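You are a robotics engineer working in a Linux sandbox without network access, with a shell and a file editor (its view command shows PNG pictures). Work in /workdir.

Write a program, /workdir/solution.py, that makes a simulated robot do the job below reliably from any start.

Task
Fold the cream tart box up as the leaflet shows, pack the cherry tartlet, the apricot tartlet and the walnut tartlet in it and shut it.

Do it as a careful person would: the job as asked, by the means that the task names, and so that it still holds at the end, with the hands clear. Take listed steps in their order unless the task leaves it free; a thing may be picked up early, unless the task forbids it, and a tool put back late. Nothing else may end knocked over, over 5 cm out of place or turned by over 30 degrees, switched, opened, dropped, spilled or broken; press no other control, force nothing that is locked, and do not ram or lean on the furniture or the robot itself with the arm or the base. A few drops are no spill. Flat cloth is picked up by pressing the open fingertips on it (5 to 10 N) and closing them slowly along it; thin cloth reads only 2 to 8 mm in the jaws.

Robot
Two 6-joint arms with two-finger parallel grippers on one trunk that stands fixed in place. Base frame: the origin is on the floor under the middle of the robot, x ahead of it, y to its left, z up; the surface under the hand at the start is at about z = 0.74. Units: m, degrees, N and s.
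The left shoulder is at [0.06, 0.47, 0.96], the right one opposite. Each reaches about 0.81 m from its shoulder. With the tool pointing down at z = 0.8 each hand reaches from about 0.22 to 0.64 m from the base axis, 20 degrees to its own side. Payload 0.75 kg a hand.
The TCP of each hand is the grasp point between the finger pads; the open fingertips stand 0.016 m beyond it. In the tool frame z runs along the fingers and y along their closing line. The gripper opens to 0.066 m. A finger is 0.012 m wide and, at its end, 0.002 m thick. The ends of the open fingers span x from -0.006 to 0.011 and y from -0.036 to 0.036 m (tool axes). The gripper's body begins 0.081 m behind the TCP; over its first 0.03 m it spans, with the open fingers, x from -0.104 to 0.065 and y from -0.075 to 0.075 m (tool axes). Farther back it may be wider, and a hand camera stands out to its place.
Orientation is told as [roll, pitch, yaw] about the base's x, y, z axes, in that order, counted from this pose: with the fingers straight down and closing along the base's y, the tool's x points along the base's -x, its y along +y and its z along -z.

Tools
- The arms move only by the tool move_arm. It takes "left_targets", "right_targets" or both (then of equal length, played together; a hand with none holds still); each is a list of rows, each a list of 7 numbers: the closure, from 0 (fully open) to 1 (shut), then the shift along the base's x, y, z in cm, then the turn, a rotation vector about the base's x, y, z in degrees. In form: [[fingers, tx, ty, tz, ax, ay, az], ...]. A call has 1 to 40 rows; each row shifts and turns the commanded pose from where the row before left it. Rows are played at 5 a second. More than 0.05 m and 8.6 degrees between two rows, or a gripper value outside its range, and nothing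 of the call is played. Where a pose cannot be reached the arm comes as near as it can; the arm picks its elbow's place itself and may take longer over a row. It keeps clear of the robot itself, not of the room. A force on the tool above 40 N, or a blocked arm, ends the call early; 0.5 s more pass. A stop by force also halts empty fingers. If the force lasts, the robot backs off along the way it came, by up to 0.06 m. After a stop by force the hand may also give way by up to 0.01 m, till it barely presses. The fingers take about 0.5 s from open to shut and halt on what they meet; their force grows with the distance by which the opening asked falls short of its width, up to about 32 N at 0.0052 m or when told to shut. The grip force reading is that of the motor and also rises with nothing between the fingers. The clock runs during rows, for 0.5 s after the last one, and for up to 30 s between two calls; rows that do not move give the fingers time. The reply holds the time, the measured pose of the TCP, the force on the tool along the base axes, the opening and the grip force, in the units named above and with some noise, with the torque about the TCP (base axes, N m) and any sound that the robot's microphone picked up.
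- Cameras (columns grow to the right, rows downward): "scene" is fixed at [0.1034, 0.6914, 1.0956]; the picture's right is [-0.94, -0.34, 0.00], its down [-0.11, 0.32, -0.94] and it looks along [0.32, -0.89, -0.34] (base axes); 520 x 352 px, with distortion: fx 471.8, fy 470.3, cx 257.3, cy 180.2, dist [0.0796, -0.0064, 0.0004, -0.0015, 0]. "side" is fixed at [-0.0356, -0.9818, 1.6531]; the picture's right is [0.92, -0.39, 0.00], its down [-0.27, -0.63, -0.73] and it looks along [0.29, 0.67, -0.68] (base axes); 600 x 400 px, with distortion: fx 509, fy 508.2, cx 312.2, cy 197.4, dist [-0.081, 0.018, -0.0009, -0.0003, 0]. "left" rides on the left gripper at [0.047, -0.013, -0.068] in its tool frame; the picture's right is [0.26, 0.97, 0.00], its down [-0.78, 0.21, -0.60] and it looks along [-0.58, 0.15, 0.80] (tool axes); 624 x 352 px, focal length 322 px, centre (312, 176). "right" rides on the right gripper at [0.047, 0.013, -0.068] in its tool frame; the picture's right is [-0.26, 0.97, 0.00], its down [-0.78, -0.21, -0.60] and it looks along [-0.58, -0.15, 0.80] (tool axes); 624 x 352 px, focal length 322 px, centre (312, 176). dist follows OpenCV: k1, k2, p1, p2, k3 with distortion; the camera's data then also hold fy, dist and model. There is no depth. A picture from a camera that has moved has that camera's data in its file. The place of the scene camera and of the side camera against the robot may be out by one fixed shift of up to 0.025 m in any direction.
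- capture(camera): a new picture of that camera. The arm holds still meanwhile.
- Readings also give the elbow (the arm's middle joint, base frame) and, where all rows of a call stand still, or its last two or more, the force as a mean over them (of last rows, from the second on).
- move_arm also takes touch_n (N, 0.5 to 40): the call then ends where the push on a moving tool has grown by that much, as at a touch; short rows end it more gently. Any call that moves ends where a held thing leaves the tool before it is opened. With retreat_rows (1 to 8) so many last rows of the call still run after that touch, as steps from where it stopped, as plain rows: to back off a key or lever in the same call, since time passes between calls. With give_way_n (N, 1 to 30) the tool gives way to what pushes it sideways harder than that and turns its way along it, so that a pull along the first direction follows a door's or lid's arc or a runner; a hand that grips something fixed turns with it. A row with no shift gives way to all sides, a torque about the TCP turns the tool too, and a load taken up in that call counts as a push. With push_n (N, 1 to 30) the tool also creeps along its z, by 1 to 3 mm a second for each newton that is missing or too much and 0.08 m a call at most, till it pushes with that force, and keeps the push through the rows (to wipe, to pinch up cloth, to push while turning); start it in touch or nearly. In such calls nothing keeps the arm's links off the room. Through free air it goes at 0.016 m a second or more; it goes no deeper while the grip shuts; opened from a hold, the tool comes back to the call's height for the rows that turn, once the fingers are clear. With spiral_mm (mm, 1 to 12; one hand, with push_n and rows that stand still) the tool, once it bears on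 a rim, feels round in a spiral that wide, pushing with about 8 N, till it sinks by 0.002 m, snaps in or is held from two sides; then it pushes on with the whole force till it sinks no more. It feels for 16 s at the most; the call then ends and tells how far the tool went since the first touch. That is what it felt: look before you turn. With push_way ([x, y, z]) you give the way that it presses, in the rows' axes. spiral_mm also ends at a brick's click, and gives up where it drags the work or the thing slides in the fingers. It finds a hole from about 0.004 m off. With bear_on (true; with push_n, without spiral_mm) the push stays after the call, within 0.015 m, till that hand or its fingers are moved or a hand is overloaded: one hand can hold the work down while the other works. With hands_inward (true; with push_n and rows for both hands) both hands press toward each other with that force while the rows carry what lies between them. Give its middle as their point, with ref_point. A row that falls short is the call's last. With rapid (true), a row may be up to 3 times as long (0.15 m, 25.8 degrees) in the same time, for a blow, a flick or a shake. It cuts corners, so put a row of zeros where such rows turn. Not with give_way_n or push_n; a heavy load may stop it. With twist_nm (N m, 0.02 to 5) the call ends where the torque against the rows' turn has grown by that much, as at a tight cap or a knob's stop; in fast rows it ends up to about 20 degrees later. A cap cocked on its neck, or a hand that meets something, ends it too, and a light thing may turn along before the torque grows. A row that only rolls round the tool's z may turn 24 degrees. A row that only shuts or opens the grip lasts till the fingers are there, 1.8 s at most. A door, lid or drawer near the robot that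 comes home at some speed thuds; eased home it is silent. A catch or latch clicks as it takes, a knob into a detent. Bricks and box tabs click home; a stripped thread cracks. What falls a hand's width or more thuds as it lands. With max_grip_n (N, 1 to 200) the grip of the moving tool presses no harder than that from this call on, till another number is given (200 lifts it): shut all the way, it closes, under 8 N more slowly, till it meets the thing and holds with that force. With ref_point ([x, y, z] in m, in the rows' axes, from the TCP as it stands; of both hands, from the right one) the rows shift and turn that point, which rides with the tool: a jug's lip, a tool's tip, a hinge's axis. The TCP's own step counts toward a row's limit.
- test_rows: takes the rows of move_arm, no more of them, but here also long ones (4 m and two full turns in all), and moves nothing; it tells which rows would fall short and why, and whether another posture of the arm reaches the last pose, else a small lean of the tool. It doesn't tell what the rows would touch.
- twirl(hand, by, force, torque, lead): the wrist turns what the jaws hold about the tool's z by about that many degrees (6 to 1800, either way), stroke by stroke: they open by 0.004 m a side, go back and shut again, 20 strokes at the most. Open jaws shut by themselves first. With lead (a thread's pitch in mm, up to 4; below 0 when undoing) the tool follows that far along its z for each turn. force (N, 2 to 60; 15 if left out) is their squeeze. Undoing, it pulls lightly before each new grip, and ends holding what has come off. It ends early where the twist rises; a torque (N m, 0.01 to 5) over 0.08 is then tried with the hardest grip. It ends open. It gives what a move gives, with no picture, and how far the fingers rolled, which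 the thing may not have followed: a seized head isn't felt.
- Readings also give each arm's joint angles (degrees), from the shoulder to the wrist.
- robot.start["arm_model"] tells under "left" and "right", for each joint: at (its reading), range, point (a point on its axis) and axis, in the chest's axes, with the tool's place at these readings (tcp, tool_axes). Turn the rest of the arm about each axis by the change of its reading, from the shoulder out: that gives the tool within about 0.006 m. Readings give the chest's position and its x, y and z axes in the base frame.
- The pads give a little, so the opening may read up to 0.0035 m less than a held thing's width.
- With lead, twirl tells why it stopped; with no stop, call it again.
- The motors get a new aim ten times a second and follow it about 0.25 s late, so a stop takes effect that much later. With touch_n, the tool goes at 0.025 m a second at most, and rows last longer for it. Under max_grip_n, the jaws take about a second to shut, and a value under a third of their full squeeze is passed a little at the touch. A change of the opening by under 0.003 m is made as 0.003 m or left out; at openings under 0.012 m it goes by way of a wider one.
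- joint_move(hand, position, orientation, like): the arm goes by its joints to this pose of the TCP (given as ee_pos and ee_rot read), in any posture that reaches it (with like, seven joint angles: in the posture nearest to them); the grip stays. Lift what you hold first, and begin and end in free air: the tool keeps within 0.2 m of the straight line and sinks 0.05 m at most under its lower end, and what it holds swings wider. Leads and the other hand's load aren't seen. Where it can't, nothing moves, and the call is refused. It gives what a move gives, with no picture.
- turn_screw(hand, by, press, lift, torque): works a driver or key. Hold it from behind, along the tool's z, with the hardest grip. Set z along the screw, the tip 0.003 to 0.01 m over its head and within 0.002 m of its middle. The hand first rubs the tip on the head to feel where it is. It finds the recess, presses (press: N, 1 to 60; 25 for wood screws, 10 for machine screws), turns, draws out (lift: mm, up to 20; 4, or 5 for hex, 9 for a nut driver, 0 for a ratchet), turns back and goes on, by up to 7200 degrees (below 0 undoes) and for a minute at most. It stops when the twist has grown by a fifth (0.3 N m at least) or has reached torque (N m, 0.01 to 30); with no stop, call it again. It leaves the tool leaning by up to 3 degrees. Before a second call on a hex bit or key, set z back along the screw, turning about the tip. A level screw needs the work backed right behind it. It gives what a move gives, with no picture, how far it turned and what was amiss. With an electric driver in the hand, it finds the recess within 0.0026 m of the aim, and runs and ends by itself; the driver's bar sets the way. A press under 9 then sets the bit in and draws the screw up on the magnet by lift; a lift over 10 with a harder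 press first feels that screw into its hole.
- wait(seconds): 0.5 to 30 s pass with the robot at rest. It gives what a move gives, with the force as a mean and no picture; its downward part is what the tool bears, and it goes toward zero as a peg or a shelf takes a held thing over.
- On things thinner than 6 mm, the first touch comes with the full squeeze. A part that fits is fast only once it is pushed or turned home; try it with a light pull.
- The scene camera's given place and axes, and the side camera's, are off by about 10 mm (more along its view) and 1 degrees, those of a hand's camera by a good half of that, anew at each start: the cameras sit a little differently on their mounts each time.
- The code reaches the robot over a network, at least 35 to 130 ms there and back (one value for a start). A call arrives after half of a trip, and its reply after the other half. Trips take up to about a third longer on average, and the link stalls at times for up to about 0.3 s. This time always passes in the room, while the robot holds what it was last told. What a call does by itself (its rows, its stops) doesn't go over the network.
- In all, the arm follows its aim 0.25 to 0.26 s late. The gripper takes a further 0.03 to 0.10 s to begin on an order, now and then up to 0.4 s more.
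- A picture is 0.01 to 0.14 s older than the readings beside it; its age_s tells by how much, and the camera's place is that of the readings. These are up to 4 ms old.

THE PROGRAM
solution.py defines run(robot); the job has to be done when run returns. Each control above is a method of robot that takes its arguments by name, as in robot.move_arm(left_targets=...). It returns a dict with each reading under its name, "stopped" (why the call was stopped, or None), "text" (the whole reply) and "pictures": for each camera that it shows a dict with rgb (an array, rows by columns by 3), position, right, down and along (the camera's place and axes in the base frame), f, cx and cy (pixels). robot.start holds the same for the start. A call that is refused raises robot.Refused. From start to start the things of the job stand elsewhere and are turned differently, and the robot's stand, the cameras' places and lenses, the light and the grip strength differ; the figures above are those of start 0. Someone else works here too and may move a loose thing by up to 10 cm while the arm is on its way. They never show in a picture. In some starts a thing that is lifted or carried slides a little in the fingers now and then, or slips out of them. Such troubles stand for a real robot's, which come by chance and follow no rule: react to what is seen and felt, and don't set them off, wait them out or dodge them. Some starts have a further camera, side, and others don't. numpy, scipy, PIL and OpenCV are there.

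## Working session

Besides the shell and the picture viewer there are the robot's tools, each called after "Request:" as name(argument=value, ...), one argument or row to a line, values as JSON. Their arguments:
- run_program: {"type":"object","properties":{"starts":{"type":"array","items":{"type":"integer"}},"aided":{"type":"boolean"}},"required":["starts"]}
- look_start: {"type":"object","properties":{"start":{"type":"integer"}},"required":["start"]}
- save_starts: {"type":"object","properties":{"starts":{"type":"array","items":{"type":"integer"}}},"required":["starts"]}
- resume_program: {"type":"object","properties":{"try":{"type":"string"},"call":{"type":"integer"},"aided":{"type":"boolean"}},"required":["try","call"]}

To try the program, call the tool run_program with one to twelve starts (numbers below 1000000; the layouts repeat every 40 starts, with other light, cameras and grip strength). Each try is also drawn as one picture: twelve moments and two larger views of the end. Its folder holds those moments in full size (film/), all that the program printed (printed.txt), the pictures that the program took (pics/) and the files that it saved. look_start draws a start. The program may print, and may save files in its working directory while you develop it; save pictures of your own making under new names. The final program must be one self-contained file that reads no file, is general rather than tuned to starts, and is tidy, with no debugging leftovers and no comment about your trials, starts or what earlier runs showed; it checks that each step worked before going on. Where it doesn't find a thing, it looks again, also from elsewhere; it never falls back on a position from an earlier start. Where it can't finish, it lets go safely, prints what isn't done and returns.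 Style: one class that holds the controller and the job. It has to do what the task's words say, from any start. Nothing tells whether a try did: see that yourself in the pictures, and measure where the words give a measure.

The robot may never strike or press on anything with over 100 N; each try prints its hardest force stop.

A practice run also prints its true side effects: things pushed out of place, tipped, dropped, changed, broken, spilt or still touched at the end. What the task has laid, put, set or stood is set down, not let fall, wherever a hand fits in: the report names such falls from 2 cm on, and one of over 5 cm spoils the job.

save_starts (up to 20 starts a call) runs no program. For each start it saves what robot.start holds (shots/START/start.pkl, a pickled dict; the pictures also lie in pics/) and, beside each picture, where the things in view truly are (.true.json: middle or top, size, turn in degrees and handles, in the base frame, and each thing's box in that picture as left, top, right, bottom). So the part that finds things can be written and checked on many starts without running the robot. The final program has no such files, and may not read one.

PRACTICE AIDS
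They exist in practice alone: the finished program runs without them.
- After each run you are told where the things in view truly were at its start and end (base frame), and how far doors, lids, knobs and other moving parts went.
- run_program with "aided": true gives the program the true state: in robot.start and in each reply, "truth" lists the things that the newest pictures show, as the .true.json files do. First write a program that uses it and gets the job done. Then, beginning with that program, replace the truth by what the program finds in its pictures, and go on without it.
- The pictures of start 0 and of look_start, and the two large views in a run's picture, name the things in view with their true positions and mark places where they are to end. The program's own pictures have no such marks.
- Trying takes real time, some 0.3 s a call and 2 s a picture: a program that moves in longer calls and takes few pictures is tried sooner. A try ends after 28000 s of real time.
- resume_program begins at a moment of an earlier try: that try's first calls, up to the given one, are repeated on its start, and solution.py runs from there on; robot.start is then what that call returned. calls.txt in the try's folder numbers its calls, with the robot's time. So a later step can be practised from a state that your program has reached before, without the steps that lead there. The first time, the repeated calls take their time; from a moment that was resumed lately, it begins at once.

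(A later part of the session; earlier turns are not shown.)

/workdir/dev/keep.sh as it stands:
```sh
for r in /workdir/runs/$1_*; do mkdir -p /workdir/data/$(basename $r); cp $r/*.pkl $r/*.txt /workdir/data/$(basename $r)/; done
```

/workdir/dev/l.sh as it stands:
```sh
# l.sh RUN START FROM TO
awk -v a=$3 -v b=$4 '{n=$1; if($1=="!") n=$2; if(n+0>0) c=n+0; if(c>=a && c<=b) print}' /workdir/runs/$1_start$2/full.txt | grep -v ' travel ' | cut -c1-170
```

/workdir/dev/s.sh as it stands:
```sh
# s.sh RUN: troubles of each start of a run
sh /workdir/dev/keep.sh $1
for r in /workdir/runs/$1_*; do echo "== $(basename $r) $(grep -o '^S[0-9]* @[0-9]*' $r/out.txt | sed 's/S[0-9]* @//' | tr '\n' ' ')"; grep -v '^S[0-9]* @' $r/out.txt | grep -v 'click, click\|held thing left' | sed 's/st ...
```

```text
truly, at the start (base frame, m): cream tart box middle [0.391, -0.061, 0.741], turned 169.0 degrees; cherry tartlet middle [0.416, 0.274, 0.754], turned -110.0 degrees; cream tart box inside top [0.391, -0.063, 0.743], turned 169.0 degrees; apricot tartlet middle [0.492, 0.242, 0.754], turned -70.0 degrees; walnut tartlet middle [0.567, 0.21, 0.754], turned -30.0 degrees; black baking tray middle [0.492, 0.242, 0.746], turned -110.0 degrees; cream tart box right side middle [0.271, -0.039, 0.741], turned to 0.0 degrees (shut 90.0, open 0.0); cream tart box inner wall middle [0.423, 0.109, 0.741], turned to 0.0 degrees (shut 90.0, open 0.0); cream tart box right back ear middle [0.25, -0.153, 0.741], turned to 0.0 degrees (shut 90.0, open 0.0); cream tart box wall top middle [0.418, 0.082, 0.741], turned to -0.0 degrees (shut 90.0, open 0.0); cream tart box right front ear middle [0.292, 0.077, 0.741], turned to -0.0 degrees (shut 90.0, open 0.0); cream tart box back wall middle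 [0.37, -0.176, 0.741], turned to -0.0 degrees (shut 90.0, open 0.0); cream tart box front wall middle [0.413, 0.054, 0.741], turned to -0.0 degrees (shut 90.0, open 0.0); cream tart box right lid wing middle [0.238, -0.268, 0.741], turned to 0.0 degrees (shut 90.0, open 0.0); cream tart box left side middle [0.512, -0.083, 0.741], turned to 0.0 degrees (shut 90.0, open 0.0); cream tart box left front ear middle [0.533, 0.032, 0.741], turned to -0.0 degrees (shut 90.0, open 0.0)
truly, at the end (base frame, m): cream tart box middle [0.343, -0.06, 0.741], turned -179.0 degrees; cherry tartlet middle [0.38, -0.08, 0.752], turned -79.0 degrees; cream tart box inside top [0.343, -0.061, 0.743], turned -179.0 degrees; apricot tartlet middle [0.299, -0.078, 0.752], turned -108.0 degrees; walnut tartlet middle [0.336, -0.021, 0.752], turned -64.0 degrees; cream tart box back wall middle [0.345, -0.152, 0.767], turned to 87.6 degrees (shut 90.0, open 0.0); cream tart box right back ear middle [0.276, -0.15, 0.767], turned to 89.5 degrees (shut 90.0, open 0.0); cream tart box left back ear middle [0.415, -0.146, 0.767], turned to 89.5 degrees (shut 90.0, open 0.0); cream tart box lid middle [0.343, -0.067, 0.788], turned to 94.6 degrees (shut 90.0, open 0.0); black baking tray middle [0.492, 0.242, 0.746], turned -110.0 degrees; cream tart box right lid wing middle [0.249, -0.067, 0.769], turned to 87.9 degrees (shut 90.0, open 0.0); cream tart box right side middle [0.245, -0.062, 0.767], turned to 89.6 degrees (shut 90.0, open 0.0); cream tart box wall top middle [0.341, 0.029, 0.792], turned to 82.7 degrees (shut 90.0, open 0.0); cream tart box left lid wing middle [0.437, -0.062, 0.769], turned to 87.9 degrees (shut 90.0, open 0.0); cream tart box front wall middle [0.341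, 0.032, 0.767], turned to 89.5 degrees (shut 90.0, open 0.0); cream tart box left side middle [0.441, -0.057, 0.767], turned to 89.6 degrees (shut 90.0, open 0.0)
truly, parts that move: cream tart box right side turns from 90 (shut) to 0 (open) degrees: 0 at the start, 0 to 134.6 on the way, 89.6 at the end; cream tart box inner wall turns from 90 (shut) to 0 (open) degrees: 0 at the start, 0 to 109.8 on the way, 96.4 at the end; cream tart box right back ear turns from 90 (shut) to 0 (open) degrees: 0 at the start, -0.6 to 146.1 on the way, 89.5 at the end; cream tart box wall top turns from 90 (shut) to 0 (open) degrees: -0 at the start, -0.1 to 97 on the way, 82.7 at the end; cream tart box right front ear turns from 90 (shut) to 0 (open) degrees: -0 at the start, -2.9 to 146.8 on the way, 89.6 at the end; cream tart box back wall turns from 90 (shut) to 0 (open) degrees: -0 at the start, -1.3 to 90.5 on the way, 87.6 at the end; cream tart box front wall turns from 90 (shut) to 0 (open) degrees: -0 at the start, -2.6 to 90.8 on the way, 89.5 at the end; cream tart box right lid wing turns from 90 (shut) to 0 (open) degrees: 0 at the start, 0 to 144.3 on the way, 87.9 at the end

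start 143: the program ran to its end; ended at 820 s after 327 calls; force stops 1, the hardest at 40 N; side effects: none; picture: runs/090_start143/film.png
truly, at the start (base frame, m): cream tart box middle [0.34, -0.067, 0.741], turned 169.0 degrees; cherry tartlet middle [0.376, 0.369, 0.754], turned -161.0 degrees; cream tart box inside top [0.34, -0.069, 0.743], turned 169.0 degrees; apricot tartlet middle [0.4, 0.291, 0.754], turned -121.0 degrees; walnut tartlet middle [0.424, 0.212, 0.754], turned -81.0 degrees; cream tart box front wall middle [0.362, 0.048, 0.741], turned to -0.0 degrees (shut 90.0, open 0.0); cream tart box wall top middle [0.368, 0.076, 0.741], turned to -0.0 degrees (shut 90.0, open 0.0); cream tart box left side middle [0.461, -0.09, 0.741], turned to 0.0 degrees (shut 90.0, open 0.0); cream tart box right side middle [0.22, -0.044, 0.741], turned to 0.0 degrees (shut 90.0, open 0.0); cream tart box back wall middle [0.318, -0.182, 0.741], turned to -0.0 degrees (shut 90.0, open 0.0); cream tart box inner wall middle [0.373, 0.103, 0.741], turned to 0.0 degrees (shut 90.0, open 0.0); cream tart box left front ear middle [0.483, 0.025, 0.741], turned to -0.0 degrees (shut 90.0, open 0.0); cream tart box right front ear middle [0.242, 0.072, 0.741], turned to -0.0 degrees (shut 90.0, open 0.0); cream tart box left back ear middle [0.438, -0.204, 0.741], turned to 0.0 degrees (shut 90.0, open 0.0); cream tart box right back ear middle [0.198, -0.158, 0.741], turned to 0.0 degrees (shut 90.0, open 0.0); black baking tray middle [0.4, 0.291, 0.746], turned -161.0 degrees
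truly, at the end (base frame, m): cream tart box middle [0.345, -0.059, 0.741], turned -179.0 degrees; cherry tartlet middle [0.341, -0.024, 0.752], turned -132.0 degrees; cream tart box inside top [0.345, -0.061, 0.743], turned -179.0 degrees; apricot tartlet middle [0.382, -0.079, 0.752], turned -91.0 degrees; walnut tartlet middle [0.304, -0.082, 0.752], turned -56.0 degrees; black baking tray middle [0.4, 0.291, 0.746], turned -161.0 degrees; cream tart box right back ear middle [0.276, -0.148, 0.767], turned to 90.2 degrees (shut 90.0, open 0.0); cream tart box back wall middle [0.346, -0.152, 0.767], turned to 87.9 degrees (shut 90.0, open 0.0); cream tart box left back ear middle [0.415, -0.146, 0.767], turned to 90.2 degrees (shut 90.0, open 0.0); cream tart box lid middle [0.345, -0.066, 0.788], turned to 94.2 degrees (shut 90.0, open 0.0); cream tart box right lid wing middle [0.251, -0.064, 0.769], turned to 87.9 degrees (shut 90.0, open 0.0); cream tart box right side middle [0.247, -0.06, 0.767], turned to 89.6 degrees (shut 90.0, open 0.0); cream tart box wall top middle [0.344, 0.029, 0.792], turned to 81.8 degrees (shut 90.0, open 0.0); cream tart box front wall middle [0.344, 0.033, 0.767], turned to 89.5 degrees (shut 90.0, open 0.0); cream tart box left lid wing middle [0.438, -0.062, 0.769], turned to 87.9 degrees (shut 90.0, open 0.0); cream tart box inner wall middle [0.344, 0.026, 0.768], turned to 97.3 degrees (shut 90.0, open 0.0)
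truly, parts that move: cream tart box front wall turns from 90 (shut) to 0 (open) degrees: -0 at the start, -0.6 to 90 on the way, 89.5 at the end; cream tart box wall top turns from 90 (shut) to 0 (open) degrees: -0 at the start, -0.1 to 96.9 on the way, 81.8 at the end; cream tart box left side turns from 90 (shut) to 0 (open) degrees: 0 at the start, 0 to 135.9 on the way, 89.6 at the end; cream tart box right side turns from 90 (shut) to 0 (open) degrees: 0 at the start, 0 to 134.9 on the way, 89.6 at the end; cream tart box back wall turns from 90 (shut) to 0 (open) degrees: -0 at the start, -1.2 to 90.5 on the way, 87.9 at the end; cream tart box inner wall turns from 90 (shut) to 0 (open) degrees: 0 at the start, 0 to 109.3 on the way, 97.3 at the end; cream tart box left front ear turns from 90 (shut) to 0 (open) degrees: -0 at the start, -2.1 to 146.7 on the way, 89.6 at the end; cream tart box right front ear turns from 90 (shut) to 0 (open) degrees: -0 at the start, -0.9 to 146.7 on the way, 89.6 at the end
```

```bash
cd /workdir && sh dev/s.sh 090 150
```

```text
== 090_start105 17 52 78 102 126 145 157 185 192 214 224 236 248 263 280 299 
END @326 t814 [ LID=94
== 090_start106 17 49 74 98 122 141 162 190 197 220 230 240 252 272 290 307 
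END @334 t852 [ LID=94
== 090_start109 17 49 74 99 124 143 155 195 203 225 235 245 257 274 289 306 
293 LOOK l BAD 38/66 [3.4 1.1 0.4] WT-3~2 IW+3~2 ffe-3~3 nfe-3~3
END @333 t856 [ LID=94
== 090_start112 17 51 76 100 124 143 155 186 233 255 265 277 289 305 323 341 
END @368 t888 [ LID=94
== 090_start114 18 73 107 132 156 175 187 232 242 266 276 288 300 316 333 353 
9 LOOK r BAD 30/35 [-4.9 -0.9 0.3] 
> raise the far side: the ear slipped from the fingertips.
> raise the near side: the near side still lies flat.
END @380 t940 [ LID=94
== 090_start115 17 51 85 110 134 153 165 192 199 221 231 243 255 273 291 310 
> raise the near side: the box is not as it was.
END @337 t858 [ LID=94
== 090_start118 17 61 103 128 155 174 186 222 229 252 262 272 284 299 314 331 
> raise the far side: the ear slipped from the fingertips.
> raise the near side: the ear slipped from the fingertips.
END @358 t905 [ LID=94
== 090_start119 17 51 78 102 126 145 157 188 188 210 220 230 242 257 274 294 
END @321 t829 [ LID=94
== 090_start128 17 62 101 125 150 169 181 212 306 330 340 350 362 380 401 421 
> raise the near side: the ear slipped from the fingertips.
END @448 t1005  LID=95
== 090_start143 17 51 76 100 124 143 155 183 191 215 225 237 249 265 283 300 
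  ! 176  1 (right hand): the force on the tool passed its limit at 40 N (the reading  
END @327 t820 [ LID=94
```

```bash
cd /workdir && ls && wc -l src/* && sh dev/l.sh 090 128 212 306 | cut -c1-220 | head -150
```

```text
__pycache__
data
dev
old
pics
runs
shots
solution.py
src
start0
v
  203 src/a_head.py
   16 src/b_class.py
  188 src/c_arm.py
   89 src/d_box.py
  300 src/e_eyes.py
  221 src/f_moves.py
  596 src/g_job.py
    4 src/h_run.py
 1617 total
212 LOOK l  206/221 [-5.6 -3.5 -0.4] FW-2~1 WT+11~2 IW-11~2 ffe-3~3 nfe-3~3
S7 @212 t514 [315 -121 1] err[-6 -3 0] FW=90 WT=70(+11) IW=109(-11) fs=88 ffe=90 ns=88 nfe=90
214 LOOK l  163/181 [-4.9 -3.2 -0.3] WT+11~2 IW-11~2 ffe-3~3 nfe-3~3
215 come_down l [-1 88 60] e [-1 2 -2] F [1 0 2] g 65.9 | [5 3 0]   
216 settle l [0 87 60] e [0 1 -2] F [-2 4 1] g 65.9 | [5 3 0]   
217 settle l [1 81 67] e [1 -5 5] F [2 -4 -2] g 65.9 | [5 3 0]   
218 settle l [0 86 60] e [0 0 -2] F [2 -5 -2] g 65.9 | [5 3 0]   
219 press_tab l [0 88 54] e [0 2 0] F [0 1 16] g 65.5 | [5 3 0]   
220 press_tab l [0 89 54] e [0 3 0] F [1 1 10] g 65.9 | [5 3 0] 1 BW=-1 
221 press_tab l [0 88 54] e [0 2 0] F [-2 6 27] g 65.9 | [5 3 0]   
222 lift_off l [0 85 104] e [0 -1 0] F [1 0 -3] g 65.9 | [5 2 0]   
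224 LOOK l  143/149 [-4.2 -3.3 -0.4] WT+11~2 IW-10~2 ffe-3~3 nfe-3~3
225 come_down l [38 85 60] e [-2 -1 -2] F [0 0 2] g 65.9 | [4 3 0]   
226 settle l [40 87 61] e [0 1 -1] F [5 -10 -2] g 65.9 | [4 3 0]   
227 press_tab l [39 90 54] e [-1 4 0] F [-4 7 13] g 65.9 | [4 3 0]   
228 press_tab l [40 90 54] e [0 4 0] F [-6 11 21] g 65.5 | [4 3 0]  WT=69 ffe=91 nfe=91 
229 press_tab l [40 90 55] e [0 4 1] F [-6 13 28] g 65.5 | [4 3 0]   
230 lift_off l [40 86 106] e [0 0 2] F [0 -1 -2] g 65.9 | [5 0 0]   
232 LOOK l  155/187 [-4.4 -2.6 -0.3] WT+11~2 IW-10~2 ffe-3~3 nfe-3~3
233 come_down l [-41 86 61] e [-1 0 -1] F [0 0 1] g 65.9 | [4 3 0]   
234 press_tab l [-40 87 55] e [0 1 1] F [2 -2 14] g 65.9 | [4 3 0]  IW=107 
235 press_tab l [-41 87 55] e [-1 1 1] F [-2 6 20] g 65.9 | [4 3 0]   
236 press_tab l [-41 88 55] e [-1 2 1] F [6 -8 19] g 65.9 | [5 3 0] 1  
237 lift_off l [-41 87 103] e [-1 1 -1] F [2 -1 -2] g 65.9 | [5 3 0]   
239 LOOK r  28/32 [-5.8 -2.7 -0.2] WT+11~2 IW-9~2 ffe-3~3 nfe-3~3
240 hold_down r [0 -32 83] e [0 0 -1] F [0 0 1] g 0.0 | [6 3 0]   
241 come_down r [1 -32 14] e [1 0 0] F [-3 -2 3] g 0.0 | [6 3 0]   
242 hold_down r [0 -33 3] e [0 -1 -1] F [-4 -5 23] g 0.0 | [6 3 0]   
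244 LOOK l  26/26 [-5.9 -2.9 -0.2] WT+11~2 IW-9~2 ffe-3~3 nfe-3~3
245 take_fron l [-1 88 25] e [-1 0 -1] F [0 0 2] g 40.2 | [6 3 0]   
246 grip_card l [-1 89 25] e [-1 1 -1] F [0 2 -2] g 8.2 | [6 4 0]  WT=71 IW=109 
247 lock_wall l [0 90 24] e [0 2 5] F [-2 5 9] g 8.2 | [6 4 0]   
248 lock_wall l [0 85 14] e [0 0 5] F [-6 12 6] g 17.2 | [6 4 0]  WT=77 IW=92 
249 lock_wall l [1 89 13] e [1 1 4] F [-5 13 6] g 8.2 | [6 3 0]  WT=72 IW=108 
250 lock_wall l [-3 88 73] e [-3 0 1] F [-1 -1 -3] g 30.0 | [6 2 0]  WT=70 
251 lift_off r [2 -31 106] e [2 2 2] F [-2 -1 -3] g 0.0 | [6 2 0]   
254 LOOK l  165/179 [-4.9 -2.3 -0.3] WT+11~2 IW-11~2 ffe-3~3 nfe-3~3
255 come_down l [-1 87 59] e [-1 1 -3] F [-1 3 1] g 65.9 | [5 2 0]   
256 settle l [0 86 64] e [0 0 2] F [0 -1 -3] g 65.9 | [5 2 0]   
257 press_tab l [-3 89 55] e [-3 3 1] F [-3 7 13] g 65.9 | [5 2 0]   
258 press_tab l [-1 88 55] e [-1 2 1] F [-2 2 20] g 65.5 | [6 1 0]   
259 press_tab l [-1 87 55] e [-1 1 1] F [-6 10 26] g 65.5 | [6 1 0]   
260 lift_off l [1 85 107] e [1 -1 3] F [0 -2 -3] g 65.9 | [6 1 0]   
262 LOOK l  151/156 [-3.5 -3.3 -0.6] WT+11~2 IW-10~2 ffe-3~3 nfe-3~3
263 come_down l [38 85 61] e [-2 -1 -1] F [0 -1 2] g 65.9 | [4 3 1]   
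264 settle l [42 86 60] e [2 0 -2] F [1 -1 2] g 65.9 | [4 3 1]   
265 settle l [39 89 61] e [-1 3 -1] F [5 -9 -2] g 65.9 | [4 3 1]   
266 settle l [39 88 62] e [-1 2 0] F [-5 10 1] g 65.9 | [4 3 1]   
267 press_tab l [39 88 56] e [-1 2 2] F [-4 7 14] g 65.5 | [4 3 1]   
268 press_tab l [39 88 55] e [-1 2 1] F [2 -4 13] g 65.9 | [4 3 1]   
269 press_tab l [40 87 55] e [0 1 1] F [-5 11 28] g 65.5 | [4 3 0]   
270 lift_off l [40 85 105] e [0 -1 1] F [0 -1 -2] g 65.9 | [4 3 1]   
272 LOOK l  153/186 [-5.3 -3.3 -0.4] WT+11~2 IW-10~2 ffe-3~3 nfe-3~3
273 come_down l [-41 88 59] e [-1 2 -3] F [-2 5 1] g 65.9 | [5 3 0]   
274 settle l [-37 84 64] e [3 -2 2] F [0 -5 -2] g 65.9 | [5 3 0]   
275 settle l [-38 87 62] e [2 1 0] F [4 -7 -2] g 65.9 | [5 3 0]   
276 press_tab l [-39 88 56] e [1 2 2] F [0 4 16] g 65.9 | [5 3 0]   
277 press_tab l [-39 88 55] e [1 2 1] F [2 -1 23] g 65.9 | [5 3 0]   
278 press_tab l [-39 88 55] e [1 2 1] F [-1 10 29] g 65.9 | [5 3 0]   
279 lift_off l [-39 86 105] e [1 0 1] F [1 0 -3] g 65.9 | [5 2 0]   
281 LOOK r  33/33 [-4.1 -2.3 -0.2] WT+11~2 IW-9~2 ffe-3~3 nfe-3~3
282 hold_down r [-1 -31 81] e [-1 1 -3] F [-1 1 4] g 0.0 | [4 2 0]   
283 come_down r [2 -31 15] e [2 1 1] F [-3 -2 3] g 0.0 | [4 2 0]   
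284 settle r [1 -30 14] e [1 2 0] F [-2 -2 1] g 0.0 | [4 2 0]   
285 settle r [0 -33 13] e [0 -1 -1] F [2 3 -3] g 0.0 | [4 2 0]   
286 hold_down r [0 -32 3] e [0 0 -1] F [-7 -6 26] g 0.0 | [5 3 0]   
288 LOOK l  25/26 [-5.6 -3.4 -0.3] WT+11~2 IW-10~2 ffe-3~3 nfe-3~3
289 take_fron l [-1 90 25] e [-1 2 -1] F [1 -1 2] g 40.2 | [6 3 0]   
290 grip_card l [-1 90 25] e [-1 2 0] F [-5 12 2] g 8.2 | [6 3 0]  WT=71 
291 lock_wall l [-1 90 25] e [-1 2 5] F [-1 1 12] g 8.2 | [6 3 0]   
292 lock_wall l [4 87 12] e [4 1 3] F [-3 8 4] g 16.8 | [6 3 0]  WT=70 OF31
293 lock_wall l [5 89 12] e [5 1 3] F [-4 12 3] g 8.2 | [7 3 0]  WT=74 IW=106 OF33
294 lock_wall l [0 86 73] e [0 -2 1] F [-1 -1 -3] g 30.0 | [7 2 0]  IW=104 
295 lift_off r [1 -31 104] e [1 2 0] F [-1 -1 -4] g 0.0 | [6 2 0]  WT=75 
298 LOOK l  170/181 [-4 -2.9 -0.4] WT+6~2 IW-6~2 ffe-3~3 nfe-3~3
299 come_down l [-2 88 59] e [-2 2 -3] F [-3 5 2] g 65.9 | [4 3 0]   
300 settle l [2 86 63] e [2 0 1] F [0 0 -3] g 65.9 | [4 3 0]   
301 settle l [1 88 62] e [1 2 0] F [5 -8 -3] g 65.9 | [4 3 0]   
302 settle l [1 87 62] e [1 1 0] F [-3 8 1] g 65.9 | [4 3 0]   
  ! 303  click, click 
303 press_tab l [-1 88 54] e [-1 2 0] F [0 2 12] g 65.9 | [4 3 0]  WT=81 IW=98 
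304 press_tab l [-1 87 54] e [-1 1 0] F [-3 6 19] g 65.9 | [4 3 0]  WT=83 IW=97 
305 press_tab l [-1 88 54] e [-1 2 0] F [2 -1 18] g 65.9 | [4 3 0]   
306 lift_off l [0 86 106] e [0 0 2] F [0 0 -3] g 65.9 | [4 2 0]   
S8 @306 t660 [319 -127 1] err[-4 -2 0] WT=84 IW=96
```

```bash
cd /workdir && cat src/g_job.py
```

```text
    # ------------------------------------------------------------------ the job: sides and ears

    def get_bearings(self):
        """Find the blank, learn both arms' errors on it, and map what else stands on the table."""
        self.park(LEFT)
        self.doubt[BOX, BOX] = np.diag([0.2, 0.2, 0.6]) ** 2
        for guess in ((0.38, -0.15), (0.42, -0.28), (0.34, -0.02)):
            self.state[BOX] = *guess, 0
            if self.look_at(RIGHT, self.box_point(), X, 0.34, reach=0.22):
                break
        else:
            raise RuntimeError('the blank is not to be seen')
        views = [self.view]
        for hand, places in ((RIGHT, ((60, -200, X, 0.24, 0.08), (0, 60, Y, 0.26, 0.15), (-40, -140, Y, 0.1, 0.05))),
                             (LEFT, ((0, 90, -Y, 0.28, 0.12), (20, 260, -Y, 0.33, 0.14), (0, 140, -Y, 0.08, 0.22)))):
            for u, v, facing, height, aside in places:
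                if not self.look_at(hand, self.box_point(u, v), facing, height, aside):
                    self.survey(hand)
                views.append(self.view)
            self.park(hand)
        self.map_table(views)

    def at_edge(self, side, lean=-6.0, outside=8.0, force=(0, 0), gap=None, rows=2):
        """The outer fingertip on the table beside a flat side's ear, the inner one near the slit behind the ear."""
        crease = self.crease(side + ' side', PINCH_AT[side])
        return self.astride(crease, (48.5 + outside, -0.5), lean, 47, 1, gap, force, rows)

    def side_station(self, side):
        crease = self.crease(side + ' side', BEND_AT[side])
        work = [(RIGHT, self.at_edge(side, lean, outside))
                for lean, outside in ((-6, 8), (-14, -14), (10, -6), (24, -9), (37, -15))]
        work += [(RIGHT, self.astride(crease, polar(33, 88 + lean), lean, 3)) for lean in (10, 22, 34, 47)]
        work += [(RIGHT, self.astride(crease, (57, 0), -8, 66, 1))]
        if side == 'near':
            return self.station((0.405, -0.23, -10), work)
        yaw = np.degrees(self.state[2])
        pinch = self.arms[RIGHT].points[1][:2] + polar(0.47, np.clip(yaw + 30, 22, 40))
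        return self.station((*pinch - polar(0.174, yaw - 41), yaw), work, swing=0)

    def pinch_up(self, side):
        """Start a side off the table: one fingertip presses into the slit, the other squeezes the ear's edge,
        and the hand rolls over the first. To free that again, the hand rolls back over the other, set on the ear."""
        def rolled(lean, press, gap=0, rows=4):
            return self.astride(crease, (1.5 + outside, 0), lean, gap or 45, -1, gap, (0, -press), rows)

        def freeing(lean):
            if side == 'far':
                return rolled(min(lean, 24), 10), rolled(min(lean, 24), 0, 53, 3)
            return (rolled(lean, 3, 53, 5), rolled(lean, 2, 33), rolled(4, 5, 33, 7),
                    self.astride(crease, (34.5 + outside, 2), -13, 33, 1, force=(0, -8)),
                    self.astride(crease, (32 + outside, 18), -13, 33, 1))

        self.come_down(RIGHT, self.aim(RIGHT, lambda: self.at_edge(side), 0.04 * Z))
        crease = self.crease(side + ' side', PINCH_AT[side])
        self.go(RIGHT, self.at_edge(side, force=(0, -2), rows=3))
        for force in ((-1, -1), (-2, 0), (-3, 1.5), (-4, 3)):
            self.go(RIGHT, self.at_edge(side, outside=-6, force=force, rows=3), hold=1)
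            outside = ((self.true_pose(RIGHT)[0] - crease.point) @ crease.out + self.gap(RIGHT) / 2) / MM - 48.5
            if outside < -3:
                break
        lean, peak = -2, 37 if side == 'far' else 43
        try:
            self.go(RIGHT, self.at_edge(side, -3, outside, (-1, -8)), self.at_edge(side, -2.5, outside, (0, -20)),
                    hold=2)
            self.go(RIGHT, self.at_edge(side, lean, outside, (0, -20), 0, 5), max_grip_n=17)
            self.expect(side + ' side', 12, 7)
            for lean, press, seconds in ((6, 21, 0), (17, 19, 0), (peak - 7, 17, 4), (peak, 15, 6)):
                self.go(RIGHT, rolled(lean, press), hold=1)
                if self.gap(RIGHT) < 0.038:
                    raise RuntimeError('the ear slipped from the fingertips')
                if seconds:
                    self.pause(seconds)
        finally:
            if self.gap(RIGHT) > 0.038:
                self.go(RIGHT, *freeing(lean))
            self.lift_off(RIGHT, 0.025)
        self.expect(side + ' side', 18, 5)

    def bend_side(self, side):
        """Grip a started side by its faces, bend it past upright and hold it there till it has set."""
        def on_faces(slope, lean, gap=0, rows=2):
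            skew = np.radians(slope - lean)
            width = max(2.0, depth / np.tan(skew) + 3 / np.sin(skew) - 0.1 * depth)
            tip = polar(50.4, slope) + polar(1.5, slope - 90) - polar(depth, 90 + lean) - polar(0.1 * depth, lean)
            return self.astride(crease, tip, lean, width, 1, gap, rows=rows)

        def around():
            edge = polar(50.4, self.angle(name))
            return self.astride(self.crease(name, BEND_AT[side]), edge + (9, -min(edge[1], 20)), -8, 66, 1)

        name, peak = side + ' side', 135
        wide = self.aim(RIGHT, around, 0.05 * Z)
        start, crease = self.angle(name), self.crease(name, BEND_AT[side])
        if start < STARTED:
            raise RuntimeError('the %s still lies flat' % name)
        depth = min(polar(50.4, start)[1], 20) - 1
        self.come_down(RIGHT, wide, 0.012)
        self.expect(name, 45, 20)
        self.go(RIGHT, wide, on_faces(start, -8, None, 4),
                *[on_faces(slope, np.interp(slope, [20, 55, 95, 135], [-7, 0, 12, 47]))
                  for slope in np.linspace(start + 7, peak, 8)], max_grip_n=25)
        self.check_card(RIGHT)
        self.pause(8)
        self.go(RIGHT, *[on_faces(slope, slope - 90, rows=3) for slope in (110, SET * peak + 3)])
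        self.expect(name, SET * peak, 10)

    def fold_side(self, side):
        flat = self.angle(side + ' side') < STARTED
        self.bring_box(self.side_station(side), 0.018 if flat else 0.03)
        if flat:
            self.pinch_up(side)
        self.bend_side(side)
        self.carry_box(RIGHT, self.side_station('near') if side == 'far' else self.ear_station())
        self.let_go(RIGHT)
        self.survey(RIGHT, side + ' side', v=-30)

    def on_ear(self, name, angle):
        """The jaws from above on an ear that is bent by this angle."""
        side, end = 1 if 'far' in name else -1, 1 if 'front' in name else -1
        ahead, inward = polar(1, angle)
        way = self.box_axes() @ (-side * inward, end * ahead, 0)
        return pose(self.box_point(97.5 * side, 88.2 * end, 28.5) + 0.036 * way, hand_axes(Z, -side * way), 0.034)

    def ear_station(self):
        work = [(LEFT, self.pressing(LEFT, u, 175, 40)) for u in (-55, 55)]
        work += [(RIGHT, self.on_ear(name, 0)) for name in PANELS if name.endswith(' ear')]
        return self.station((0.36, -0.23, 0), work)

    def roll_in(self, name, holding, peak):
        """Grip a panel where `holding` says for each angle, bend it to `peak` and let it set."""
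        def ready():
            return holding(self.angle(name))

        goal = self.aim(RIGHT, ready, -0.055 * ready().axes[:, 2])
        self.go(RIGHT, shifted(goal, -0.04 * goal.axes[:, 2], 2), shifted(goal, rows=3), hold=1, free=True)
        self.grip_card(RIGHT, goal, 22)
        there = np.linspace(self.angle(name), peak, 2 + int(abs(peak - self.angle(name)) / 6))[1:]
        back = np.linspace(peak, SET * peak, 11)[1:]
        self.expect(name, 50, 25)
        self.go(RIGHT, *[shifted(holding(angle), gap=0.0005) for angle in there])
        self.check_card(RIGHT)
        self.pause(8)
        self.go(RIGHT, *[shifted(holding(angle), gap=0.0005) for angle in back])
        self.expect(name, SET * peak, 12)
        self.let_go(RIGHT, 0.02)

    def fold_ears(self, side):
        names = [name for name in (side + ' front ear', side + ' back ear') if self.angle(name) < EAR_IN]
        self.bring_box(self.ear_station(), 0.025)
        self.hold_down(LEFT, -55 if side == 'far' else 55, 175, 40)
        for name in names:
            self.roll_in(name, lambda angle: self.on_ear(name, angle), 147)
        self.lift_off(LEFT, 0.08)
        self.expect(side + ' side', self.angle(side + ' side'), 5)
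        self.survey(RIGHT, *names)

    # ------------------------------------------------------------------ the job: the front wall

    def at_front(self, place, lean, width=0, finger=0, gap=None, force=(0, 0), rows=3, along=0):
        return self.astride(self.crease('front wall', along, X), place, lean, width, finger, gap, force, rows)

    def expect_wall(self, wall, top, inner, spread):
        self.expect('front wall', wall, spread)
        self.expect('wall top', top, 2.5)
        self.expect('inner wall', inner, spread)

    def front_station(self, *leans):
        """A place for the box where the left hand can get under the front wall, and stand on it with these leans."""
        slope = self.angle('front wall')
        work = [(RIGHT, self.on_far_side()), (LEFT, self.at_front((28, 30), -45, 44, 1, along=45))]
        work += [(LEFT, self.at_front((2, 12), lean, 20 - lean, 1)) for lean in (-28, *leans)]
        if slope < 42:
            work.append((LEFT, self.at_front((62, -1), -43, 66, 1)))
        return self.station((0.32, -0.115, 0), work)

    def start_front_wall(self):
        """Tilt the box by its far side, slip a finger under the front wall and bend that up."""
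        def under(place, force=(0, 0), rows=3):
            return self.at_front(place, -50, 50, 1, force=force, rows=rows, along=20)

        self.park(LEFT)
        self.take_far_side()
        self.carry_box(RIGHT, self.front_station())
        self.go(LEFT, self.aim(LEFT, lambda: under((120, 25)), 0.05 * Z), free=True)
        held, axes = self.here(RIGHT), self.box_axes()
        tilt = turn(axes[:, 0], 6.5) @ turn(axes[:, 1], 8)
        self.go(RIGHT, pose(held.tip + axes @ (0.003, 0, 0.044), tilt @ held.axes, rows=6), hold=2)
        self.check_card(RIGHT)
        self.expect('front wall', 25, 15)
        self.go(LEFT, under((78, 22)), hold=1)
        self.go(RIGHT, shifted(held, rows=6), shifted(held, rows=3, force=-10 * Z))
        self.go(LEFT, *[under(polar(82, slope) + polar(2, slope - 90), polar(2, slope + 100))
                        for slope in (25, 40, 55, 70)])
        self.pause(4)
        self.go(LEFT, under(polar(84, 35), rows=5), under((125, 40)))
        self.let_go(RIGHT)
        self.park(RIGHT)
        self.expect('wall top', 4, 2.5)
        self.expect('inner wall', 4, 2.5)
        self.survey(LEFT, 'front wall', v=90)

    def crease_wall_top(self):
        """Press the front wall flat with one hand, and bend the inner wall up over that with the other."""
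        def lifting(wall, slope, push=0, clear=(0, 0), rows=3):
            place = polar(50, wall) + polar(31, slope) + polar(2, slope - 90) + clear
            return self.at_front(place, -45, 44, 1, force=polar(push, slope + 90), rows=rows, along=45)

        def flattening(wall, press=0, above=0):
            return self.at_front(polar(34, wall) + (0, 2.5 + above), 36, force=(0, -press), along=-5)

        self.bring_box(self.front_station(), 0.03)
        start = self.angle('front wall')
        self.go(LEFT, self.aim(LEFT, lambda: lifting(start, start, clear=polar(39, start) + (3, -5)), 0.03 * Z),
                lifting(start, start, clear=(3, -5)), hold=1, free=True)
        self.travel(RIGHT, flattening(start, above=40), self.headroom())
        self.go(RIGHT, flattening(start, above=6), hold=1, free=True, max_grip_n=200)
        self.move({RIGHT: [flattening(start / 2, 3), flattening(0, 10), flattening(0, 22)],
                   LEFT: [lifting(start / 2, 30), lifting(0, 32, 2), lifting(0, 34, 3)]})
        self.expect('front wall', 10, 6)
        self.expect('wall top', 50, 20)
        self.go(LEFT, *[lifting(0, slope, 4, rows=4) for slope in (45, 65, 88, 108)])
        self.pause(8)
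        self.go(LEFT, lifting(0, 62, rows=5), lifting(0, 62, clear=(25, 25)))
        self.lift_off(RIGHT, 0.07)
        self.survey(RIGHT, 'front wall', v=90)

    def roll_front_wall(self):
        """Stand the front wall up and roll the inner wall over the ears, while the other hand holds the base.

        Where the flat wall keeps the box too far off for the last of the roll, this only sets the wall half up."""
        def scooping(slope, push=3):
            return self.at_front(polar(41, slope) + polar(1.5, slope - 90), -43 - 0.15 * slope, 66, 1,
                                 force=polar(push, slope + 95), rows=4)

        def rolling(wall, roll, lean, force, width=None, gap=None):
            tip = polar(50, wall) + polar(6.9, wall + min(roll - 5, 88)) + polar(35.1, wall + roll - 3.6)
            outward = polar(1, wall - 90)
            width = width or (1.5 - tip @ outward) / (polar(1, lean) @ outward)
            return self.at_front(tip, lean, width, -1, gap, force, 4)

        def around():
            if low:
                return self.at_front((72, 16), -43, 66, 1)
            return self.at_front(polar(50, self.angle('front wall')) + (10, -8), -22, 66, 1)

        place = self.front_station(3)
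        low = self.angle('front wall') < 42
        halfway = self.cramped and low
        self.bring_box(self.front_station() if halfway else place)
        self.hold_down(RIGHT, 0, -32, 30, 20)
        self.go(LEFT, self.aim(LEFT, around, 0.06 * Z + 0.028 * Y * low), free=True)
        start = self.angle('front wall')
        if low:
            self.go(LEFT, self.at_front((62, 0.5), -43, 66, 1, force=(0, -1)), hold=1)
            self.go(LEFT, self.at_front((41, 1.5), -44, 66, 1), hold=1)
        self.expect_wall(51, 58, 20, 5)
        self.go(LEFT, *[scooping(slope) for slope in (15, 35, 55, 72, 86) if slope > min(start, 80)], max_grip_n=200)
        self.go(LEFT, *[rolling(*values) for values in (
            (87, 58, -55, (-3, 0)), (87, 75, -50, (-2, -1)), (88, 95, -45, (-1, -4)), (88, 110, -43, (-1, -6)),
            (88, 125, -38, (-1, -5)), (88, 144, -28, (-1, -2)))])
        self.pause(8)
        if halfway:
            self.go(LEFT, rolling(85, 120, -38, (0, 0)), scooping(70, 0), scooping(50, 0), around())
            self.lift_off(LEFT, 0.07)
        else:
            self.expect_wall(80, 75, 80, 12)
            self.go(LEFT, rolling(88, 160, -15, (-1, -2)), rolling(89, 178, -3, (0, -2), 10, 0), hold=4)
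            self.lock_wall()
        self.lift_off(RIGHT, 0.1)
        self.park(RIGHT)
        for name in ('far side', 'near side', 'far front ear', 'near front ear'):
            self.expect(name, 87, 2.8)
        self.survey(LEFT, 'front wall', v=40)

    def lock_wall(self):
        """Squeeze the doubled wall low down, and lift it so that its tabs ride over the base to their slots."""
        for _ in range(3):
            for height in (20, 25, 30):
                if self.gap(LEFT) > DOUBLED:
< truncated lines 281-320 >
...# ------------------------------------------------------------------ the job: the lid

    def on_front_wall(self):
        return self.at_front((-3.4, 24), 0, gap=40)

    def take_front_wall(self):
        goal = self.aim(LEFT, self.on_front_wall, 0.055 * Z, 0.1)
        self.go(LEFT, shifted(goal, 0.04 * Z), goal, hold=1, free=True)
        self.grip_card(LEFT, goal, 200)

    def behind_lid(self, place, lean=-45, width=66, force=(0, 0), rows=3):
        return self.astride(self.crease('back wall', 0, X), place, lean, width, 1, None, force, rows)

    def lid_station(self):
        flat = self.state.copy()
        self.state[[PANELS['back wall'].index, PANELS['lid'].index]] = np.radians([42, 12])
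        work = [(LEFT, self.at_front((0, 24), 0, 40)), (RIGHT, self.on_flap(108, 0))]
        work += [(LEFT, self.on_tartlet(self.box_point(*spot), 28, 0)) for spot in SPOTS]
        work += [(RIGHT, self.on_wing(name, angle)) for name in ('far wing', 'near wing') for angle in (0, 75, 150)]
        place = self.station((0.335, -0.07, 0), work)
        self.state = flat
        return place

    def raise_lid(self):
        """Tilt the box by its front wall, slip a finger under the lid and bend the back wall up with it."""
        self.take_front_wall()
        self.carry_box(LEFT, self.lid_station())
        self.go(RIGHT, self.aim(RIGHT, lambda: self.behind_lid((285, 20)), 0.07 * Z), free=True)
        held, crease = self.here(LEFT), self.crease('front wall', 0, X)
        tilt = turn(crease.along, -17)
        tilted = pose(crease.point + tilt @ (held.tip - crease.point) + 0.002 * Z, tilt @ held.axes, rows=5)
        self.go(LEFT, tilted, hold=2)
        self.go(RIGHT, self.behind_lid((238, 16)), hold=1)
        self.move({LEFT: [shifted(held, rows=8, force=-3 * Z)], RIGHT: [self.behind_lid((238, 20), rows=8)]})
        self.let_go(LEFT)
        self.expect('back wall', max(self.angle('back wall'), 4), 2)
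        self.hold_down(LEFT, 0, 30, 25)
        self.expect('back wall', 42, 17)
        self.expect('lid', 12, 6)
        self.go(RIGHT, *[self.behind_lid(polar(236, slope) + polar(2, slope - 90),
                                         np.interp(slope, [30, 90], [-45, -25]),
                                         np.interp(slope, [30, 70], [66, 30]), polar(1, slope + 90))
                         for slope in (15, 30, 50, 70, 85, 100, 108, 116)])
        self.pause(8)
        self.go(RIGHT, self.behind_lid(polar(240, 93), -25, 30), self.behind_lid(polar(240, 70), -35, 30),
                self.behind_lid(polar(240, 50), -40), self.behind_lid(polar(240, 40)), self.behind_lid(polar(290, 40)))
        for name in ('flap', 'far wing', 'near wing'):
            self.expect(name, self.angle(name), 2.5)
        self.survey(RIGHT, 'back wall', 'lid', v=-130)

    def on_wing(self, name, angle):
        crease = self.crease(name, 135, -Y)
        way = crease.plane @ polar(1, angle)
        axes = hand_axes(crease.along + 0.4 * way, way if 'far' in name else -way)
        return pose(crease.point + 0.027 * way, axes, 0.045)

    def on_flap(self, angle, start):
        """The jaws on the flap, bent from `start` to this angle, with the lid drawn down to give the wrist room."""
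        hinge = self.crease('back wall', 0, X)
        goal = self.astride(self.crease('flap', 0, X), polar(20, angle), angle - 90, gap=45)
        lower = turn(hinge.along, np.interp(angle - start, [0, 60], [0, self.lid_slope() - 36]))
        return pose(hinge.point + lower @ (goal.tip - hinge.point), lower @ goal.axes, goal.gap)

    def lid_slope(self):
        return self.angle('back wall') + self.angle('lid')

    def bring_back(self):
        """After trouble, bring the open box back to where its lid is worked on."""
        if self.retrying and self.lid_slope() < 90:
            self.bring_box(self.lid_station(), 0.04)
            self.park(RIGHT)

    def fold_on_lid(self, name):
        self.bring_back()
        if self.retrying and self.lid_slope() < 42:
            self.raise_lid()
        if self.here(LEFT).force[2] > -5:
            self.hold_down(LEFT, 0, 30, 25, height=0.1)
        start, wall = self.angle(name), self.angle('back wall')
        if name == 'flap':
            self.roll_in(name, lambda angle: self.on_flap(angle, start), 108)
            wall = 38 - self.angle('lid')
        else:
            self.roll_in(name, lambda angle: self.on_wing(name, angle), 151)
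            self.expect('flap', self.angle('flap') - 3, 4)
        self.expect('back wall', wall, 5)
        self.expect('lid', self.angle('lid'), 2.8)
        self.survey(RIGHT, name, v=-130)
        if name == 'flap':
            self.lift_off(LEFT, 0.08)
            self.park(RIGHT)

    # ------------------------------------------------------------------ the job: packing and shutting

    def in_box(self, point):
        return np.all(np.abs((point - self.box_point()) @ self.box_axes())[:2] < 0.09)

    def lean_to_reach(self, point):
        """The lean toward its shoulder that the left hand needs at a point on the table."""
        distance = np.linalg.norm((point - self.arms[LEFT].points[1])[:2])
        return np.degrees(np.arcsin(np.clip((distance - REACH + 0.01) / HAND, 0.3, 0.65)))

    def on_tartlet(self, foot, lean=0, gap=OPEN):
        """The left jaws on a tartlet that stands at this point, leaning by so much or as much as reach requires."""
        back = (self.arms[LEFT].points[1] - foot) * (1, 1, 0)
        if np.linalg.norm(back) < 0.48:
            back = Y if self.in_box(foot) else np.r_[polar(1, np.interp(foot[0], (0.23, 0.31), (25, 90))), 0]
        back = unit(back)
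        up, aside = polar(1, max(lean, self.lean_to_reach(foot)))
        return pose(foot + 0.005 * Z, hand_axes(aside * back + up * Z, -back), gap)

    def find_tartlet(self):
        """Bring the left hand over a tartlet that is not yet in the box, and return the tartlet's middle."""
        for x, y in ((0.42, 0.2), (0.3, 0.24), (0.56, 0.2), (0.42, 0.02), (0.42, 0.36)):
            self.look_at(LEFT, np.array([x, y, TABLE]), X, 0.32, reach=0)
            for middle in sorted(self.tartlets_in_view(), key=self.lean_to_reach, reverse=True):
                for _ in range(3 * (not self.in_box(middle))):
                    goal = self.on_tartlet(middle)
                    self.travel(LEFT, shifted(goal, 0.065 * Z + 0.03 * goal.axes[:, 0]), 0.07)
                    self.look(LEFT)
                    near = sorted(self.tartlets_in_view(), key=lambda point: np.linalg.norm(point - middle))
                    if not near or self.in_box(near[0]):
                        break
                    if np.linalg.norm(near[0] - middle) < 0.012:
                        return near[0]
                    middle = near[0]
        raise RuntimeError('no tartlet is to be seen outside the box')

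    def count_tartlets(self):
        self.survey(LEFT, v=10)
        self.packed = [middle for middle in self.tartlets_in_view() if self.in_box(middle)]

    def carry_tartlet(self, foot, lean):
        self.travel(LEFT, shifted(self.on_tartlet(foot, lean, 0), 0.072 * Z), 0.08)
        if not self.holds_tartlet():
            raise RuntimeError('the tartlet is not in the hand')

    def holds_tartlet(self):
        return self.arms[LEFT].closure > 0.9 and self.gap(LEFT) > 0.03

    def set_down(self, foot, lean):
        goal = self.on_tartlet(foot, lean, 0)
        self.come_down(LEFT, goal)
        self.go(LEFT, shifted(goal, rows=3), hold=1)
        self.go(LEFT, shifted(goal, gap=0.06), hold=2)
        self.go(LEFT, shifted(goal, 0.08 * Z, 3, gap=0.06), free=True, max_grip_n=200)

    def pack_tartlet(self):
        """Lift a tartlet lightly by its case and set it on a free spot in the box; in trouble, put it back."""
        self.bring_back()
        spot = max(SPOTS, key=lambda spot: min(
            [0.05] + [np.linalg.norm(self.box_point(*spot) - middle) for middle in self.packed]))
        middle = self.find_tartlet()
        lean = max(self.lean_to_reach(middle), self.lean_to_reach(self.box_point(*spot)))
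        goal = self.on_tartlet(middle, lean)
        self.come_down(LEFT, goal, 0.025)
        self.go(LEFT, shifted(goal, rows=3), hold=1)
        self.go(LEFT, shifted(goal, gap=0), hold=7, max_grip_n=5)
        try:
            self.carry_tartlet(self.box_point(*spot), lean)
            if not self.look(LEFT):
                raise RuntimeError('the box is not as it was')
            self.set_down(self.box_point(*spot), lean)
        finally:
            if self.holds_tartlet():
                self.carry_tartlet(middle, lean)
                self.set_down(middle, lean)
        self.count_tartlets()

    def shut_lid(self):
        """Push the lid over against one hand, tuck the flap in against the other, and press the lid home."""
        def across(place, lean, gap, force=(0, 0)):
            crease = self.crease('back wall', 0, X)
            axes = hand_axes(crease.plane @ polar(1, 90 + lean), crease.out)
            return pose(crease.point + crease.plane @ place * MM, axes, gap, crease.plane @ force, 4)

        def pushing(wall, lid, clear=0, push=1.5, up=135):
            outward, lean = polar(1, wall + lid - 90), np.clip(wall + lid - 105, -62, -50) if up > 0 else -38
            return across(polar(50, wall) + polar(up, wall + lid) + (4 + clear) * outward, lean, 0.05, -push * outward)

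        def on_lid(length, slope):
            return np.array([-183.2, 50]) + polar(length, slope)

        def tucking(slope, flap, down, push=0, clear=0):
            corner = on_lid(172.4, slope)
            low = corner + polar(down, slope - flap) + polar(2, slope - flap + 90)
            lean = slope - np.degrees(np.arcsin((2.5 + (corner - low) @ polar(1, slope + 90)) / 42))
            force = polar(push, slope - flap - 90) + (0, -2 * (push > 0))
            return self.at_front(low + (0.3 * clear, clear), lean, 42, 1, force=force, rows=5)

        self.bring_back()
        self.go(LEFT, self.aim(LEFT, lambda: self.at_front((25, 60), -45), 0.03 * Z, 0.1),
                self.at_front((12, 42), -45), hold=1, free=True, max_grip_n=200)
        self.go(LEFT, self.at_front((3.5, 42), -45), hold=1)
        wall, lid = self.angle('back wall'), self.angle('lid')
        self.travel(RIGHT, pushing(wall, lid, 25, 0, 215), self.headroom())
        self.expect('back wall', 65, 12)
        self.expect('lid', 55, 16)
        self.go(RIGHT, pushing(wall, lid, 25, 0, 140), hold=1)
        stages = (40, 13), (55, 15), (72, 20), (88, 27), (90, 38), (90, 48), (90, 58)
        way = [pushing(*bends) for bends in stages if sum(bends) > wall + lid]
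        if lid > 30:    # the wings would catch on the ears unless the back wall is stood up first
            way = [pushing(wall, lid, 25, 0, 0), pushing(wall, 0, 12, 0, -8), pushing((wall + 90) / 2, 0, up=-8),
                   pushing(90, 0, up=-8), pushing(90, lid / 2, up=1), pushing(90, min(lid, 60), up=20)]
        self.go(RIGHT, *way, pushing(90, 66))
        self.go(LEFT, self.at_front((50, 70), -45), self.at_front((45, 130), -35, 42), tucking(24, 62, 32, clear=12),
                hold=1, free=True)
        self.go(LEFT, tucking(23, 62, 32), hold=1)
        self.go(RIGHT, across((-90, 125), -50, OPEN), across((25, 80), -35, OPEN), across((12, 28), -35, OPEN),
                hold=1, free=True)
        self.go(RIGHT, across((4, 28), -35, OPEN), hold=1)
        self.expect('flap', 70, 10)
        for values in ((20, 80, 30, 1), (18, 95, 28, 2), (16, 103, 27, 2.5), (12, 101, 23, 2.5), (8, 97, 17, 3)):
            self.go(LEFT, tucking(*values))
        for slope, width, press in ((7, 42, 3), (5, 66, 4), (2, 66, 6), (0, 66, 7)):
            place = on_lid(138, slope) + polar(2.5, slope + 90)
            self.go(LEFT, self.at_front(place, -8, width, -1, force=(0, -press), rows=4))
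        self.pause(8)
        self.lift_off(LEFT, 0.1)
        self.go(RIGHT, across((40, 60), -35, OPEN), free=True)
        for name in ('back wall', 'lid', 'flap', 'far wing', 'near wing', 'far back ear', 'near back ear'):
            self.expect(name, 90, 1.5)
        self.park(LEFT)
        if not self.look_at(RIGHT, self.box_point(0, 30, 50), Y, 0.09, 0.3) or self.view.fit.share < 0.75:
            raise RuntimeError('the box does not look shut')

    def persist(self, what, done, attempt, *arguments):
        """Try a step till it is seen to be done."""
        for number in range(TRIES):
            if done():
                return
            self.retrying, self.worked = number > 0, set()
            try:
                attempt(*arguments)
            except (RuntimeError, self.robot.Refused) as trouble:
                print('While trying to %s: %s.' % (what, trouble))
                self.withdraw()
                self.loosen()
                self.survey(RIGHT, *self.worked)
                self.packed = [middle for middle in self.tartlets_in_view() if self.in_box(middle)]
                self.park(RIGHT)
        if not done():
            raise RuntimeError('could not ' + what)

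    def steps(self):
        """The steps in their order: what each is, how it is seen to be done, and how it is tried."""
        def bent(degrees, *names, join=min):
            return lambda: join(map(self.angle, names)) > degrees

        for side in ('far', 'near'):
            yield 'raise the %s side' % side, bent(70, side + ' side'), self.fold_side, side
        for side in ('far', 'near'):
            ears = side + ' front ear', side + ' back ear'
            yield 'turn the %s ears in' % side, bent(EAR_IN, *ears), self.fold_ears, side
        yield 'raise the front wall', bent(20, 'front wall'), self.start_front_wall
        yield 'crease the wall top', bent(35, 'wall top', 'inner wall', join=sum), self.crease_wall_top
        yield 'roll the inner wall over', bent(75, 'front wall', 'inner wall'), self.roll_front_wall
        yield 'lock the tabs', self.is_locked, self.press_tabs
        yield 'raise the lid', bent(30, 'back wall'), self.raise_lid
        for name, degrees in (('far wing', 82), ('near wing', 82), ('flap', 50)):
            yield 'fold the %s in' % name, bent(degrees, name), self.fold_on_lid, name
        for count in (1, 2, 3):
            yield 'pack tartlet %d' % count, lambda count=count: len(self.packed) >= count, self.pack_tartlet
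        yield 'shut the lid', bent(174, 'back wall', 'lid', join=sum), self.shut_lid

    def work(self):
        """Do the job. Where that fails, let go and say what is left to do."""
        steps = list(self.steps())
        try:
            self.get_bearings()
            while steps:
                self.persist(*steps[0])
                steps.pop(0)
            print('The box is folded, packed and shut.')
        except (RuntimeError, self.robot.Refused) as trouble:
            print('Stopped: %s. Not done: %s.' % (trouble, '; '.join(step[0] for step in steps)))
        self.withdraw()
```

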